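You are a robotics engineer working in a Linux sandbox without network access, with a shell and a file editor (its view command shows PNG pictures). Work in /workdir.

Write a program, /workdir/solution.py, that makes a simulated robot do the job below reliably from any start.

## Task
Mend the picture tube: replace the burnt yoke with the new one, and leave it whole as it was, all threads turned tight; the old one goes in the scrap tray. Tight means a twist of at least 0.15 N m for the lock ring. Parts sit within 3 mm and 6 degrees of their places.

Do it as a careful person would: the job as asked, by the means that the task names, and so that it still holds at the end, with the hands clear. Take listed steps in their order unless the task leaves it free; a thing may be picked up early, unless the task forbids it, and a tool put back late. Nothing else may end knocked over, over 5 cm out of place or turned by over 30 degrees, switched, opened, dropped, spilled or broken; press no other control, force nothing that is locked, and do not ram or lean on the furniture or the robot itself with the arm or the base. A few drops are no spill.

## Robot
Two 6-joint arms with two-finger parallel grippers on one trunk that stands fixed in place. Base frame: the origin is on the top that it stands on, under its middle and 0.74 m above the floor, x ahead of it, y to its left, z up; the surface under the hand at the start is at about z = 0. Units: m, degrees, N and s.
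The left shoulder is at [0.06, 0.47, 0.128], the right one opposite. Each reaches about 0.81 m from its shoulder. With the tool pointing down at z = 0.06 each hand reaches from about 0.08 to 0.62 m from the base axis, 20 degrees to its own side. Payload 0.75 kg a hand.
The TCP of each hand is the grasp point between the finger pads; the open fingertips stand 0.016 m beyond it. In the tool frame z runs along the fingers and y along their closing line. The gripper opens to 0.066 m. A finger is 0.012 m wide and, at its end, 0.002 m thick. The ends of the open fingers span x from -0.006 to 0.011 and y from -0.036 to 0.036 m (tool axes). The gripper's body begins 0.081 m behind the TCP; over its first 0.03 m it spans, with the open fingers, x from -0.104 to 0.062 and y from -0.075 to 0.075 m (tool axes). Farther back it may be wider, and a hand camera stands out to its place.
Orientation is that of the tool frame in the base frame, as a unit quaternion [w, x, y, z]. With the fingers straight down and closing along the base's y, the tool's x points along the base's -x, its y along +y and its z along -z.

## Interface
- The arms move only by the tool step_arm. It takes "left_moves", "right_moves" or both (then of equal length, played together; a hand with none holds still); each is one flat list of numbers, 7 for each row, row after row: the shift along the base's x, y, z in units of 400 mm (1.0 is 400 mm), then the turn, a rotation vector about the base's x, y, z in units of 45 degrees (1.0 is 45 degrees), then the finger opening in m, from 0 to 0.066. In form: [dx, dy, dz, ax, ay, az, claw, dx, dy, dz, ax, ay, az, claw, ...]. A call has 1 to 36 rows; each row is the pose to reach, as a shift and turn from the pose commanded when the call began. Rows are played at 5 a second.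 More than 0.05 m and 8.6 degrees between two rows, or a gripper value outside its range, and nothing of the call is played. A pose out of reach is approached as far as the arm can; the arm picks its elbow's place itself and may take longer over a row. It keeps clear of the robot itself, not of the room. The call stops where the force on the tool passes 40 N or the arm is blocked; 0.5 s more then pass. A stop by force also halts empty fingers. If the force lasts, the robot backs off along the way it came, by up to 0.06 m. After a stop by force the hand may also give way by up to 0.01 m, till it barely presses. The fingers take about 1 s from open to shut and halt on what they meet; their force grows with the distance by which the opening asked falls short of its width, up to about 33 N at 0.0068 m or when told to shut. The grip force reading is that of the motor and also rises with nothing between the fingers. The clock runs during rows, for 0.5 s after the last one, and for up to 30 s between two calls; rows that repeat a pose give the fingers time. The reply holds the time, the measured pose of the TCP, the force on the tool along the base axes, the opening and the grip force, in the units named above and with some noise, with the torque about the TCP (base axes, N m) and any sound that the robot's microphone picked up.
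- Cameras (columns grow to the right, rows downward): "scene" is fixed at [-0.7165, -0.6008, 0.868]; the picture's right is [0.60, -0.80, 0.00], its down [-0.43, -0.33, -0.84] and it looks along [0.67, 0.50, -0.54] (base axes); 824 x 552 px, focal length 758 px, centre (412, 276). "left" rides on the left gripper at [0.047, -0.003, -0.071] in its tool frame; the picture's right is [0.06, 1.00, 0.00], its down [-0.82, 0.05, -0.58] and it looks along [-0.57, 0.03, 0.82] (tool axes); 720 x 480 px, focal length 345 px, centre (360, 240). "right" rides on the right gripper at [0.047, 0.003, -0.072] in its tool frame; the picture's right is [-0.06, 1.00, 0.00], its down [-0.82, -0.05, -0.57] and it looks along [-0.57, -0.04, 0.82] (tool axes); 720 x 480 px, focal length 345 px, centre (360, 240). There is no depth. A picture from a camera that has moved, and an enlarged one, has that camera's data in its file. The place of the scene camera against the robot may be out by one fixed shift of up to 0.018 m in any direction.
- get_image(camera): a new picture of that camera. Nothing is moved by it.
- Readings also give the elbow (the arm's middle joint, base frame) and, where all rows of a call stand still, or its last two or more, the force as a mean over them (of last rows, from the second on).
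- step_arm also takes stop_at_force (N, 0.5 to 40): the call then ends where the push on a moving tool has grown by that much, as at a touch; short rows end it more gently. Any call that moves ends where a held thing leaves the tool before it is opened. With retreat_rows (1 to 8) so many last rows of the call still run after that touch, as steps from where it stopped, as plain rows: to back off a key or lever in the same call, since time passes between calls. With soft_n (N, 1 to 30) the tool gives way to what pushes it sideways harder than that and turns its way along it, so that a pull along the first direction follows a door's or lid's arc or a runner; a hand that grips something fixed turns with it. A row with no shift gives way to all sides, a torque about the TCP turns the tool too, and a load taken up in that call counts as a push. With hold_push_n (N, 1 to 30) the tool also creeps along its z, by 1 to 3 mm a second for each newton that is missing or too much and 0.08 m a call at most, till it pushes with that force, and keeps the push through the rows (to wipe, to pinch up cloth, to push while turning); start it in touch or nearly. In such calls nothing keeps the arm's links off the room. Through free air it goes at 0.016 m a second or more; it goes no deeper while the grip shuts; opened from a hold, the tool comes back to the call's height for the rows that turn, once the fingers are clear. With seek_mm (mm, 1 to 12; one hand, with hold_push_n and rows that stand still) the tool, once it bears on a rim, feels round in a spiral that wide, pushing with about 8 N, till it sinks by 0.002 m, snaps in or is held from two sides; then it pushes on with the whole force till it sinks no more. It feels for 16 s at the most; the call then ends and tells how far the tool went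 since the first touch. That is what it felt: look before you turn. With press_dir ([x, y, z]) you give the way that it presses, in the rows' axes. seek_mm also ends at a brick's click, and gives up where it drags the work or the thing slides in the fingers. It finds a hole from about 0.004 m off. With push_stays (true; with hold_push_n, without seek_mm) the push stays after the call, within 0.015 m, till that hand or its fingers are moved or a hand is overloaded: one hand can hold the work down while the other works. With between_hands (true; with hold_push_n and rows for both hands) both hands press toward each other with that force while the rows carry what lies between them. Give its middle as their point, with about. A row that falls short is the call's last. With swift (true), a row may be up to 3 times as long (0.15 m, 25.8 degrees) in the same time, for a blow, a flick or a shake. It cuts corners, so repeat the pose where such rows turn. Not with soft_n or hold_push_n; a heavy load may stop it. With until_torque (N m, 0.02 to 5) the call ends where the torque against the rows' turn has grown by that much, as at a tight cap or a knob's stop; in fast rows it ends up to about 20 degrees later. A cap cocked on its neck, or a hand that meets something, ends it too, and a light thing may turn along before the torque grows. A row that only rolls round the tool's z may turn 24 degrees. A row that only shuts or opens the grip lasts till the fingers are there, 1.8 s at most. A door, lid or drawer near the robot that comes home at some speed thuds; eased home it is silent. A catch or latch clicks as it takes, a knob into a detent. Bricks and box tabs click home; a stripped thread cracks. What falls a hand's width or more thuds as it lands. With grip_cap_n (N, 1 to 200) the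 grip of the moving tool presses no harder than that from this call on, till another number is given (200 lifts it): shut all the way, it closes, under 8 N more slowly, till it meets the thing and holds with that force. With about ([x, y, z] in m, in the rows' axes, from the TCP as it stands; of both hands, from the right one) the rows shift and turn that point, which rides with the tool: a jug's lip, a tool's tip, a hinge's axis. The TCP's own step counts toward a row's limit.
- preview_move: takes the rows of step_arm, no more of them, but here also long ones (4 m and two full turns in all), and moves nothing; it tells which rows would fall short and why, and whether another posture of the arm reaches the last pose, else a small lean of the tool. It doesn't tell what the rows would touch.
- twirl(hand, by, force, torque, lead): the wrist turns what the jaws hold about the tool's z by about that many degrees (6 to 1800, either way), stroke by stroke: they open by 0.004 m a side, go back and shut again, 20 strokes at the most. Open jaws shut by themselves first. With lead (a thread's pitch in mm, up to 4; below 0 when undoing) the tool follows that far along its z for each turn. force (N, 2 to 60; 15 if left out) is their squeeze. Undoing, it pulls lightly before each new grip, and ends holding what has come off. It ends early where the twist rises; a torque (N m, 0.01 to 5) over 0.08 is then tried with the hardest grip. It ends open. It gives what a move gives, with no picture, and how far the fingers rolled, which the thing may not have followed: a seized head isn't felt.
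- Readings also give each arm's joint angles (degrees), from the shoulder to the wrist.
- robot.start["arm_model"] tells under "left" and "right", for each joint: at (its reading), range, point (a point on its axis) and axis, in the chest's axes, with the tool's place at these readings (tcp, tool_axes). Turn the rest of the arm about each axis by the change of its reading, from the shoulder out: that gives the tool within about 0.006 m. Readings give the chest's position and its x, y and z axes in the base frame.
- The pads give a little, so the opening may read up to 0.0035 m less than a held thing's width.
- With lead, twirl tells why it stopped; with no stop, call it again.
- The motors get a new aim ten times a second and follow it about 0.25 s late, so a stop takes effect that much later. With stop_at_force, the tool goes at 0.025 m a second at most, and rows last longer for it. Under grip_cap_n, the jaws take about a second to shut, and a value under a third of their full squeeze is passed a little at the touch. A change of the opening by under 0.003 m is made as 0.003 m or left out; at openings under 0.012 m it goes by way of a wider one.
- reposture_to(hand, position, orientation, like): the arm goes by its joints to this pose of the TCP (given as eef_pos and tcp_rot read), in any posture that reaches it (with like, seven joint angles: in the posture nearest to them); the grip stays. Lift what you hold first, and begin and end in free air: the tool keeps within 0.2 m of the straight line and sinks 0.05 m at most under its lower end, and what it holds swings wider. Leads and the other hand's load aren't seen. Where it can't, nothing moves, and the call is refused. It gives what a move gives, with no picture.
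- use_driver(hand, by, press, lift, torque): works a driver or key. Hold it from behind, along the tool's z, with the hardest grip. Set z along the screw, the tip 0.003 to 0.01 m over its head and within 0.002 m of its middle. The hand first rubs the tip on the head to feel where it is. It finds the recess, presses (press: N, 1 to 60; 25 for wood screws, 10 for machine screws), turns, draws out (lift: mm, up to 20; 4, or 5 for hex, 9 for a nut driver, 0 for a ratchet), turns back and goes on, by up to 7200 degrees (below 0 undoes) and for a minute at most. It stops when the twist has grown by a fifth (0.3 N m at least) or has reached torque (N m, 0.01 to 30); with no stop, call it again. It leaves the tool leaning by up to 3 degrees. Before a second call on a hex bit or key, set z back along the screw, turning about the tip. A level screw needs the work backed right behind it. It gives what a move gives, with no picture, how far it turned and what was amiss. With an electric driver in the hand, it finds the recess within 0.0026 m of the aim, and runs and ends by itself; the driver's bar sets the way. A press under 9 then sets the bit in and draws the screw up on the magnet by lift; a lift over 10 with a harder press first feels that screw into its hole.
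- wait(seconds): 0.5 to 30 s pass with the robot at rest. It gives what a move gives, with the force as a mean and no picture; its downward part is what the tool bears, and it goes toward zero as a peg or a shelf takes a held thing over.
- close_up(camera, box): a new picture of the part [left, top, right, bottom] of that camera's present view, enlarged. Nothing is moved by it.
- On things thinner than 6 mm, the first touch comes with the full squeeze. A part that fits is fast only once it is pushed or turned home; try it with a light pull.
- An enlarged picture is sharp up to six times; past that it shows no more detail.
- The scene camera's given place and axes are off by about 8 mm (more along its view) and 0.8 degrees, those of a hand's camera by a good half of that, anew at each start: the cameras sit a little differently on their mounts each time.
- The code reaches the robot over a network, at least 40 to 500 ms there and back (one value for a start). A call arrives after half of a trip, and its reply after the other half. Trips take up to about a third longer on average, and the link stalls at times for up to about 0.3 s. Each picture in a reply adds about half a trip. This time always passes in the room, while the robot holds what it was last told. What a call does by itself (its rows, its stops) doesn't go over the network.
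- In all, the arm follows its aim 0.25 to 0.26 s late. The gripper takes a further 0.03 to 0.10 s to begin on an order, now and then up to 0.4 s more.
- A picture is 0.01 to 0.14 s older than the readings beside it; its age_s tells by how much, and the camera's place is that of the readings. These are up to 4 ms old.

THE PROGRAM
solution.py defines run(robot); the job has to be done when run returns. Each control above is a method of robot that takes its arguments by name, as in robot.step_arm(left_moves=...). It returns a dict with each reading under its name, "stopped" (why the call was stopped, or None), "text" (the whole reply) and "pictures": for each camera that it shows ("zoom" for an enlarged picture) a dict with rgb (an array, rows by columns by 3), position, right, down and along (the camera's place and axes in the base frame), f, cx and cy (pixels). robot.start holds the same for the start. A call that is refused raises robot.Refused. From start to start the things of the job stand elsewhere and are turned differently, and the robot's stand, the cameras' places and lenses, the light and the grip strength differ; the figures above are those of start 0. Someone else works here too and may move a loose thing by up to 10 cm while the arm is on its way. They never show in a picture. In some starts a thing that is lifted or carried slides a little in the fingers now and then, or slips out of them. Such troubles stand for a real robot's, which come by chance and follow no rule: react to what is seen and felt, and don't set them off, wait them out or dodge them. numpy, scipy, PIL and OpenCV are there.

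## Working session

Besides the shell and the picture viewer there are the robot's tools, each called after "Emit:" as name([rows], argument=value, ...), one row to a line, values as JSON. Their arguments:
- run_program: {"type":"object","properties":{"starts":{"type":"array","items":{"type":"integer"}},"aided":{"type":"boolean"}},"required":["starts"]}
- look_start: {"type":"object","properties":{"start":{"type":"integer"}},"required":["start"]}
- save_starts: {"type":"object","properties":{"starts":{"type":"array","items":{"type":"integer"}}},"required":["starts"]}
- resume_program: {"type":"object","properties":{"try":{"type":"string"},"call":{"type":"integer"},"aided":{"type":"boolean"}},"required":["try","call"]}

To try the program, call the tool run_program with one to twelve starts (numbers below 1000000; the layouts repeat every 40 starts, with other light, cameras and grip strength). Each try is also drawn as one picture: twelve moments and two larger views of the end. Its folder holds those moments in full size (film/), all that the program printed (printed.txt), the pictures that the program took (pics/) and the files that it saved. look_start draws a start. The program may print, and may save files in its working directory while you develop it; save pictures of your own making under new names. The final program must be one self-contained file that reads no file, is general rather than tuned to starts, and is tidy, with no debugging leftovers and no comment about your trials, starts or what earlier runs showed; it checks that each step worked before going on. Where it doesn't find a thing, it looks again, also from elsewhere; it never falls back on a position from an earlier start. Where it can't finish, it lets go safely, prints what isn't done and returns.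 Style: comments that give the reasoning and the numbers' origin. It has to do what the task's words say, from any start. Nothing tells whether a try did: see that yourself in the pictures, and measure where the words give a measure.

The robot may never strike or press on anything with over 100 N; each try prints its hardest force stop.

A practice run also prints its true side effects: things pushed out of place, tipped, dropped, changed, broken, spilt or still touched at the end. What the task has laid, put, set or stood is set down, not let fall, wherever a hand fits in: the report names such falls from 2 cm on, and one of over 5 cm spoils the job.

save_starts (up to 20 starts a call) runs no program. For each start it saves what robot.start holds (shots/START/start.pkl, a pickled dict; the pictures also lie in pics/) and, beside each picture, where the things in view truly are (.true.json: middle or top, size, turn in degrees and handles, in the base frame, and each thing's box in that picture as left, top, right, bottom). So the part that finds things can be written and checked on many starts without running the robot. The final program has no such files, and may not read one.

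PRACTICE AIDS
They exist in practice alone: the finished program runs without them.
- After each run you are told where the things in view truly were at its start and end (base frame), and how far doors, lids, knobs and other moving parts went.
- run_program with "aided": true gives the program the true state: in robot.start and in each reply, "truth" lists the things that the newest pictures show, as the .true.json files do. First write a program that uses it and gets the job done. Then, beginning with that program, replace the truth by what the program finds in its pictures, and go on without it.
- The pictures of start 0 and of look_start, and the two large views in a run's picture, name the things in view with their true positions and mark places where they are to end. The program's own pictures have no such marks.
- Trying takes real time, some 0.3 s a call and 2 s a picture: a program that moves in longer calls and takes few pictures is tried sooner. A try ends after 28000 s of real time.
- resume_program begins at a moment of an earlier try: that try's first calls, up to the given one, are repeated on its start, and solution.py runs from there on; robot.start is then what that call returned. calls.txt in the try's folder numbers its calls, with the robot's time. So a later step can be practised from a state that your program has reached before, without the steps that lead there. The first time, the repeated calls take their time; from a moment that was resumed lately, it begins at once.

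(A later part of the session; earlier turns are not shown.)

```bash
cd /workdir && cat my/lib1.py && cat my/e5.py && cat my/res0.py && cat my/last.sh
```

```text
import pickle
np.set_printoptions(precision=1,suppress=True,linewidth=200)
LOG=open('log.txt','w'); PICS=[]
def log(*x): print(*x,file=LOG,flush=True)
DOWN=np.diag([-1.,1,-1])
def mount(h):
    s=1 if h=='right' else -1
    R=np.array([[-0.0599*s,-0.8164,-0.5743],[0.9982,-0.0491*s,-0.0342*s],[0,-0.5754,0.8179]])
    return frame([.0475,.0028*s,-.0712],Rotation.from_matrix(R).as_matrix())
def both(points,w):
    P=np.array(points,float)
    return [(P+[0,w*500,0])*[1,s,1]*MM for s in (-1,1)]
TIP=[[8.15,0,15.8],[8.15,1.5,15.8],[-1.8,0,15.8],[14.2,15.1,-14.55],[-12.6,2.9,-14.55]]
ROOT=[[14.2,15.1,-14.55],[-12.6,2.9,-14.55],[12.2,13,-11.5],[-11.6,2.9,-11.5],[-12.6,2.9,-25],[14.2,15.1,-25]]
FINGER=[[8.2,0,16],[8.2,2,16],[-1.8,0,16],[17,22,-30],[-22,4,-45],[20,3,-30],[20,40,-50],[-20,30,-50]]
def rounded(a,b,n,z,k=64):
    t=np.arange(k)*2*np.pi/k+np.pi/k; c,s=np.cos(t),np.sin(t); r=(np.abs(c)**n+np.abs(s)**n)**(-1/n)
    return np.column_stack([a*r*c,b*r*s,np.full(k,z)])*MM
STAND=[(box(-100,100,-85.2,85.2,0,10),'wood')]+[(apply(frame([sx*.075,sy*.061,0],yawed(45*sx*sy)),box(-12,12,-7,7,10,40)),None) for sx in (-1,1) for sy in (-1,1)]+[(np.vstack([rounded(71.25,56.2,5.26,42),disc(30,85)]),'dark')]
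def up(m,z): return [(p+[0,0,z*MM],t) for p,t in m]
BOARD=[(drum(13,0,11),None),(box(-23,23,-23,23,11.4,13),'green'),(box(-5.8,5.8,-21.9,-16.3,13,16.2),'yellow'),(box(-13,13,-11,15,23.9,24),'light')]
BURNT=[(drum(28,0,4),None),(drum(21,0,38),None),(box(-10,10,-25.4,-20.7,20,35.5),'yellow')]
def RING(c): return [(box(-25,25,-3.5,3.5,2,6),None),(drum(19.2,0,8),c)]
LOCK=[(drum(17.6,0,12,sides=12),'light')]
class Hand:
    def __init__(s,robot,side):
        s.robot=robot; s.side=side; s.shift=np.eye(4); s.read(robot.start); s.claw=0.066 if s.width>0.06 else 0.0
    def read(s,r):
        s.r=r; h=s.side; q=r[h+'_tcp_rot']
        s.T=frame(r[h+'_eef_pos'],Rotation.from_quat([*q[1:],q[0]]).as_matrix()); s.F=np.array(r[h+'_force']); s.M=np.array(r[h+'_torque'])
        s.width=r[h+'_gripper_width']; s.q=np.array(r[h+'_joint angles']); return r
    def state(s,ref=None):
        T=s.T if ref is None else inv(ref)@s.T
        return 'p %s rot %s F %s M %s w %.1f g %.1f t %.0f %s'%(T[:3,3]*1e3,turn_of(T[:3,:3]@DOWN),s.F,np.round(s.M,2).tolist(),s.width*1e3,s.r[s.side+'_grip_force'],s.r['t'],s.r['stopped'] or '')+' '.join(l for l in s.r['text'].split('\n') if not l.startswith(('left','right','chest','t:')))
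    def rel(s,d=(0,0,0),w=(0,0,0),claw=None,v=0.03,vr=7.5,hold=1,**kw):
        d=np.array(d,float); w=np.array(w,float)
        if claw is not None: s.claw=min(claw,0.066)
        n=int(max(1,np.ceil(np.linalg.norm(d)/v),np.ceil(np.linalg.norm(w)/vr)))
        rows=[]
        for k in list(range(1,n+1))+[n]*hold:
            rows+=list(d*k/n/0.4)+list(w*k/n/45)+[s.claw]
        return s.read(s.robot.step_arm(**{s.side+'_moves':[float(x) for x in rows]},**kw))
    def err(s,T): return T[:3,3]-s.T[:3,3],turn_of(T[:3,:3]@s.T[:3,:3].T)
    def go(s,T,n=1,tol=0.8,**kw):
        for i in range(n):
            d,w=s.err(T)
            if i and np.linalg.norm(d)<tol*MM and np.linalg.norm(w)<0.6: break
            s.rel(d,w,**kw)
        d,w=s.err(T); log('  go',i,'err',d*1e3,w)
    def look(s,tag='',box=None,at=None,half=0.04):
        if at is not None:
            v=View(dict(s.lastpic),s.shift); v.T=s.T@mount(s.side)@s.shift
            u=v.project(at); h=half*v.f/np.linalg.norm(at-v.T[:3,3]); h=min(h,240)
            u=np.clip(u,[1.5*h,h],[720-1.5*h,480-h]); box=[int(u[0]-1.5*h),int(u[1]-h),int(u[0]+1.5*h),int(u[1]+h)]
        r=s.robot.get_image(camera=s.side) if box is None else s.robot.close_up(camera=s.side,box=box)
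        pic=list(r['pictures'].values())[0]
        if box is None: s.lastpic=pic
        v=View(pic,s.shift); v.tool=View(pic).T@inv(mount(s.side)); v.cover=[apply(v.tool,c) for c in both(FINGER,s.width)]
        PICS.append(dict(tag=tag,pic=pic,shift=s.shift,side=s.side,T=s.T,w=s.width,q=s.q,truth=r.get('truth'))); s.truth=r.get('truth')
        return v
    def calibrate(s):
        v=s.look('cal'); v.T=mount(s.side); m=[(p,'dark') for p in both(TIP,s.width)]; best=None
        for dx in (-6,0,6):
            for dy in (-5,0,5):
                T=frame([dx*MM,dy*MM,0])
                T,q,_=fit(v,m,T,5,0.4,(25,15,8),cover=[apply(T,b) for b in both(ROOT,s.width)])
                T,q,_=fit(v,m,T,5,0.4,(4,2.5),cover=[apply(T,b) for b in both(ROOT,s.width)])
                if best is None or q>best[1]: best=T,q
        T=best[0]; s.shift=inv(mount(s.side))@inv(T)@mount(s.side); log('cal',T[:3,3]*1e3,turn_of(T[:3,:3]),best[1])
def tool_at(ref,x,y,tip,yaw):
    return ref@frame(np.array([x,y,tip+16])*MM,yawed(yaw)@DOWN)
def scene_zoom(robot,P,half,tag=''):
    v=View(robot.scene); u=v.project(np.array(P)); h=half*v.f/np.linalg.norm(P-v.T[:3,3])
    r=robot.close_up(camera='scene',box=[max(0,int(u[0]-1.5*h)),max(0,int(u[1]-h)),min(824,int(u[0]+1.5*h)),min(552,int(u[1]+h))])
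    PICS.append(dict(tag=tag,pic=r['pictures']['zoom'],truth=r.get('truth'),side='scene'))
    return r.get('truth')
def tr(truth,*names):
    return [(t['name'],t['centre'],t['yaw'],t['tilt']) for t in truth or [] if any(n in t['name'] for n in names)]
def run(robot):
    try: main(robot)
    finally: pickle.dump(PICS,open('L.pkl','wb'))
MOVES=[]
class Hand2(Hand):
    def __init__(s,robot,side):
        Hand.__init__(s,robot,side); s.aim=frame(s.T[:3,3],DOWN)
    def to(s,T,**kw):
        d=T[:3,3]-s.aim[:3,3]; w=turn_of(T[:3,:3]@s.aim[:3,:3].T); T0=s.T; q0=s.q
        s.rel(d,w,**kw); s.aim=s.T.copy() if s.r['stopped'] else T
        MOVES.append(dict(side=s.side,T0=T0,q0=q0,T=s.T,q=s.q,aim=s.aim,F=s.F,M=s.M,stop=s.r['stopped']))
def main(robot):
    t=[t for t in robot.start['truth'] if t['name']=='neck board'][0]; c=np.array(t['centre'][:2]); flip=t['yaw']>0
    rng=np.random.default_rng(0)
    try:
      for side,sy in (('right',-1),('left',1)):
        a=Hand2(robot,side); a.calibrate(); sh=np.array([.06,.47*sy])
        if side=='right' or flip:
            P=[(c[0],c[1]+sy*.08,.33),(c[0],c[1]+sy*.03,.25),(c[0]+.03,c[1]+sy*.12,.24),(.18,sy*.30,.2),(.18,sy*.30,.13),(.3,sy*.5,.3),(.3,sy*.52,.2),(.42,sy*.55,.3),(.2,sy*.4,.3),(.3,sy*.25,.33),(c[0],c[1]+sy*.05,.3),(c[0]+.03,c[1]-sy*.1,.25),(c[0],c[1]+sy*.08,.33)]
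        else: P=[(.2,.25,.3),(.2,.1,.25),(.17,.1,.12),(.1,.25,.15),(.3,.3,.25)]
        for p in P:
            d=c-p[:2]; yaw=np.degrees(np.arctan2(d[1],d[0])); j1=np.degrees(np.arctan2(p[1]-sh[1],p[0]-sh[0]))
            yaw=j1+np.clip(wrap(yaw-j1),-160,160)
            if np.linalg.norm(d)<0.04: yaw=j1
            T=frame(p,yawed(yaw)@DOWN)
            now=yaw_of(a.aim@frame(R=DOWN)); now=a.q[0]*(-sy)+wrap(now-a.q[0]*(-sy))
            if abs(yaw-now)>150: a.to(frame((a.aim[:3,3]+p)/2,yawed((yaw+now)/2)@DOWN))
            a.to(T,hold=2); a.look('survey')
        if side=='right':
            p=np.array([c[0],c[1]-.05,.27])
            for i in range(25):
                a.to(frame(p+rng.uniform(-1,1,3)*0.015,turn(rng.uniform(-1,1,3)*[2,2,6])@yawed(60)@DOWN),v=0.008)
            for yaw in (150,230,150,60,-30,-100,0): a.to(frame(p,yawed(yaw)@DOWN),vr=20 if 0 else 8)
        a.to(frame((.3,.45*sy,.35),DOWN))
    finally: pickle.dump((MOVES,robot.start['arm_model'],t),open('M.pkl','wb'))
import pickle
def resume(robot,claw=0.0):
    robot.start=robot.wait(seconds=0.5)
    robot.scene=list(robot.get_image(camera='scene')['pictures'].values())[0]
    a=Hand(robot,'right'); a.claw=claw
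    a.shift=np.array([[0.9999928438345075, -0.0037806360455891388, -0.00013809730273131124, 0.0018748851845258865], [0.00378068116712457, 0.9999927994231813, 0.0003279507613391435, 0.0003348704328249195], [0.00013685644588159253, -0.0003284705163406042, 0.9999999366887145, -0.0003142296806039613], [0.0, 0.0, 0.0, 1.0]])
    tube=np.array([[-0.05081352964723912, 0.998402340040957, -0.024713409427489095, 0.17702128081159937], [-0.9986457633938755, -0.05051819307423719, 0.01243187129831753, -0.10197728551924817], [0.011163532606347658, 0.02531164888456796, 0.9996172747459358, -0.0012413709554774865], [0.0, 0.0, 0.0, 1.0]])
    return a,tube
E0=turn([0.55,1.4,2.9])
def at0(x,y,tip,yaw):
    # start 0 only: tube frame -> read pose
    T=tool_at(frame([.17,-.1,0],yawed(-90)),x,y,tip,yaw)
    return frame(T[:3,3]-np.array([-1,-0.7,1.5])*MM,E0.T@T[:3,:3])
REF=frame(np.array([.171,-.0993,-.0015]),yawed(-90))
def spin(a,deg,rise=0,step=20,**kw):
    z=a.T[:3,2]; n=int(np.ceil(abs(deg)/step)); rows=[]
    for k in list(range(1,n+1))+[n]:
        rows+=list(-z*rise*MM*k/n/0.4)+list(-z*deg*k/n/45)+[a.claw]
    return a.read(a.robot.step_arm(**{a.side+'_moves':[float(x) for x in rows]},**kw))
def trz(a,*n): return [(t['name'][:5],t['centre'],t['foot_top_z'],t['yaw'],t['tilt']) for t in a.truth or [] if any(k in t['name'] for k in n)]
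cd /workdir; R=$(ls -d runs/* | tail -1); echo $R; cat $R/log.txt | tr -s ' '; ls $R/pics/*.png | xargs -n1 basename | sed 's/.png//' | tr '\n' ' '; tail -1 $R/calls.txt; date
```

```bash
cd /workdir && cat my/ba.py my/ba1.py; python3 - <<'E'
import pickle,numpy as np
np.set_printoptions(precision=4,suppress=True,linewidth=200)
M,am,t=pickle.load(open('runs/014_start1/M.pkl','rb'))
print(am['right']);print(t)
s=pickle.load(open('shots/0/start.pkl','rb'))
print(s.keys())
E
cat shots/0/pics/000_scene.true.json | python3 -c "
import json,sys
for t in json.load(sys.stdin): print(t)"
```

```text
import sys; sys.path.insert(0,'my')
from vis import *
import pickle
from scipy.sparse import lil_matrix
from scipy.optimize._numdiff import approx_derivative
np.set_printoptions(precision=2,suppress=True,linewidth=200)
def mount(h):
    s=1 if h=='right' else -1
    R=np.array([[-0.0599*s,-0.8164,-0.5743],[0.9982,-0.0491*s,-0.0342*s],[0,-0.5754,0.8179]])
    return frame([.0475,.0028*s,-.0712],Rotation.from_matrix(R).as_matrix())
def finger_cover(w):
    out=[]
    for s in (-1,1):
        P=np.array([[8.2,0,16],[8.2,2,16],[-1.8,0,16],[17,22,-30],[-22,4,-45],[20,3,-30],[20,40,-50],[-20,30,-50]],float)
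        P[:,1]=s*(P[:,1]+w*500); out.append(P*MM)
    return out
def bundle(items,D,free,reach=2.5,iters=2,sd=(30,30,30,6,6,6),verbose=True):
    """items: list of dict(view, model(D)->solids, T, cover, key)"""
    for it in range(iters):
        obs=[]; Ts={}
        for I in items:
            key=I.get('key',id(I)); v=I['view']
            if key not in Ts:
                Ts[key],I['q'],I['info']=fit(v,I['model'](D),I['T'],20,4,(reach*1.5,reach,reach),cover=I['cover'])
            I['T']=Ts[key]
            O=[]; m=I['model'](D)
            for k,a,b,sh,p,n in outlines(v,placed(m,I['T'])+[(c,None) for c in I['cover']]):
                if len(p):
                    off,q=find_edges(v,p,n,m[k][1],reach*(v.f/345)**0.7); g=q>0.35
                    O.append((k,a[g],b[g],sh[g],(p+n*off[:,None])[g],n[g]))
            obs.append((key,I,O))
        keys=list(Ts); nf=len(free)
        def dims(z): return {**D,**dict(zip(free,z))}
        def pose(key,y):
            T=Ts[key]; return frame(T[:3,3]+y[:3]*MM,turn(y[3:])@T[:3,:3])
        def res1(d,y,o):
            key,I,O=o; m=I['model'](d); T=pose(key,y)
            return np.concatenate([np.sum((I['view'].project(apply(T,pts_between(m[k][0],a,b,sh)))-E)*n,1) for k,a,b,sh,E,n in O])
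        x0=np.array([D[k] for k in free],float)
        def res(z):
            d=dims(z[:nf]); Y=z[nf:].reshape(-1,6)
            return np.concatenate([res1(d,Y[keys.index(o[0])],o) for o in obs]+[(Y/sd).ravel(),(z[:nf]-x0)/3])
        z=np.r_[x0,np.zeros(6*len(keys))]
        n=[len(res1(D,np.zeros(6),o)) for o in obs]; S=lil_matrix((sum(n)+len(z),len(z))); r0=0
        for o,m in zip(obs,n):
            S[r0:r0+m,:nf]=1; j=nf+6*keys.index(o[0]); S[r0:r0+m,j:j+6]=1; r0+=m
        for j in range(6*len(keys)): S[r0+j,nf+j]=1
        for j in range(nf): S[r0+6*len(keys)+j,j]=1
        for g in range(6):
            r=res(z); J=approx_derivative(res,z,sparsity=S,method='2-point',abs_step=1e-4).tocsr(); w=1/(1+(r/(2.0 if g<3 else 0.8))**2)**2; w[sum(n):]=1
            H=(J.T@J.multiply(w[:,None])).toarray(); z-=np.linalg.solve(H,J.T@(w*r))
        D=dims(z[:nf]); Y=z[nf:].reshape(-1,6); se=np.sqrt(np.diag(inv(H)))[:nf]*0.5
        for key,I,O in obs: I['T']=pose(key,Y[keys.index(key)])
        if verbose: print('med res %.3f'%np.median(np.abs(r[:sum(n)])),'q',np.array([I.get('q',0) for I in items]))
    print(', '.join('%s=%.2f(%.2f)'%(k,D[k],s) for k,s in zip(free,se)))
    return D
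def sheet(items,D,out,cols=3,pad=15,W=600,H=450):
    ims=[]
    for I in items:
        v=I['view']; m=I['model'](D); p=v.project(np.vstack([x[0] for x in placed(m,I['T'])]))
        lo=np.clip(p.min(0)-pad,0,v.size).astype(int); hi=np.clip(p.max(0)+pad,0,v.size).astype(int)
        s=min(W/(hi[0]-lo[0]),H/(hi[1]-lo[1]),6)
        im=draw(v,m,I['T'],I.get('info'),I['cover'],s)[int(lo[1]*s):int(hi[1]*s),int(lo[0]*s):int(hi[0]*s)][:H,:W]
        c=np.zeros((H,W,3),np.uint8); c[:im.shape[0],:im.shape[1]]=im; ims.append(c)
    while len(ims)%cols: ims.append(np.zeros((H,W,3),np.uint8))
    cv2.imwrite(out,np.vstack([np.hstack(ims[i:i+cols]) for i in range(0,len(ims),cols)])[...,::-1])
def rounded(a,b,n,z,k=64):
    t=np.arange(k)*2*np.pi/k+np.pi/k; c,s=np.cos(t),np.sin(t); r=(np.abs(c)**n+np.abs(s)**n)**(-1/n)
    return np.column_stack([a*r*c,b*r*s,np.full(k,z)])*MM
from ba import *
D=dict(wa=99,wb=84.5,wz=10,fa=72,fb=56,fn=5,fz=42,pz=188,pt=1.6,ca=13,cb=13,cy=1,cz=198,rr=18.5,ya=10.5,y0=-26,y1=-21,yz0=104,yz1=119,ka=6,k0=-21.5,k1=-15.5,kz=192,tw=3.5,tz0=2,tz1=6,lr=17)
def model(d):
    m=[(box(-d['wa'],d['wa'],-d['wb'],d['wb'],0,d['wz']),'wood')]
    for sx in(-1,1):
        for sy in(-1,1):
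            m.append((apply(frame([sx*.075,sy*.061,0],yawed(45*sx*sy)),box(-12,12,-7,7,10,40)),None))
    m+=[(np.vstack([rounded(d['fa'],d['fb'],d['fn'],d['fz']),disc(30,85)]),'dark')]
    m+=[(drum(28,85,89),None),(drum(21,85,123),None),(box(-d['ya'],d['ya'],d['y0'],d['y1'],d['yz0'],d['yz1']),'yellow')]
    for z,c in ((129,'red'),(137,'green'),(145,'blue')):
        m+=[(box(-25,25,-d['tw'],d['tw'],z+d['tz0'],z+d['tz1']),None),(drum(d['rr'],z,z+8),c)]
    m+=[(drum(d['lr'],153,165,sides=12),'light'),(drum(13,165,187),None),(box(-23,23,-23,23,d['pz']-d['pt'],d['pz']),'green')]
    m+=[(box(-d['ka'],d['ka'],d['k0'],d['k1'],d['pz'],d['kz']),'yellow'),(box(-d['ca'],d['ca'],d['cy']-d['cb'],d['cy']+d['cb'],d['cz']-.1,d['cz']),'light')]
    return m
shift=inv(mount('right'))@inv(frame(np.array([.245,-1.845,.57])*MM,turn([.245,.05,-.17])))@mount('right')
T0=frame([.17,-.1,0],yawed(-90))
if __name__=='__main__':
    L=pickle.load(open('runs/006_start0/L.pkl','rb')); items=[]
    L2=pickle.load(open('runs/007_start0/L.pkl','rb'))
    for l in L[:12]+[x for x in L2 if x['tag']=='side']:
        v=View(l['pic'],shift); tool=View(l['pic']).T@inv(mount('right'))
        cov=[apply(tool,c) for c in finger_cover(.066)]
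        E=frame(tool[:3,3],np.eye(3)); Tg=E@frame(R=turn([-.5,-1.5,-2.8]))@inv(E)@T0
        T,q,info=fit(v,model(D),Tg,10,3,(16,12,8,5,3),cover=cov,pivot=tool[:3,3])
        items.append(dict(view=v,model=model,T=T,cover=cov,tool=tool,l=l))
    D=bundle(items,D,[k for k in D if k not in('cz','tw','tz0','tz1','pt')],iters=3)
    sheet([items[i] for i in (1,3,4,8,10,12)],D,'my/a.png')
    for I in items:
        E=T0@inv(I['T']); p=I['tool'][:3,3]
        print('q',I['l']['q'],'tcp',p*1e3,'true-read',(apply(E,p)-p)*1e3,'rot',turn_of(E[:3,:3]))
{'at': [49.66, 10.44, 0.0, 52.47, -0.05, 117.69, 49.45], 'range': [[-175.0, 175.0], [-104.0, 70.0], [0.0, 0.0], [2.0, 178.0], [-175.0, 175.0], [-105.0, 126.0], [-175.0, 175.0]], 'point': [[0.06, -0.47, -0.048], [0.06, -0.47, 0.0], [0.06, -0.47, 0.0], [0.1331, -0.3839, 0.2843], [0.2483, -0.2482, 0.3754], [0.306, -0.1804, 0.4209], [0.3053, -0.1813, 0.3162]], 'axis': [[0.0, 0.0, 1.0], [-0.7622, 0.6473, 0.0], [0.0, 0.0, 0.0], [-0.7622, 0.6473, 0.0], [0.5763, 0.6786, 0.4554], [-0.7619, 0.6477, -0.0008], [-0.0062, -0.0085, -0.9999]], 'slides': [False, False, False, False, False, False, False], 'tcp': [0.3048, -0.1821, 0.2212], 'tool_axes': [[-1.0, -0.0025, 0.0054], [-0.0025, 1.0, -0.0085], [-0.0054, -0.0085, -0.9999]]}
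{'name': 'neck board', 'centre': [0.17, -0.1, 0.186], 'size': [0.046, 0.046, 0.024], 'yaw': -90.0, 'tilt': 0, 'foot_top_z': [0.174, 0.198]}
dict_keys(['stopped', 'text', 't', 'left_eef_pos', 'left_tcp_rot', 'left_force', 'left_torque', 'left_gripper_width', 'left_grip_force', 'left_joint angles', 'left_elbow', 'right_eef_pos', 'right_tcp_rot', 'right_force', 'right_torque', 'right_gripper_width', 'right_grip_force', 'right_joint angles', 'right_elbow', 'chest position', 'chest axes', 'pictures', 'arm_model'])
time_s
things
```

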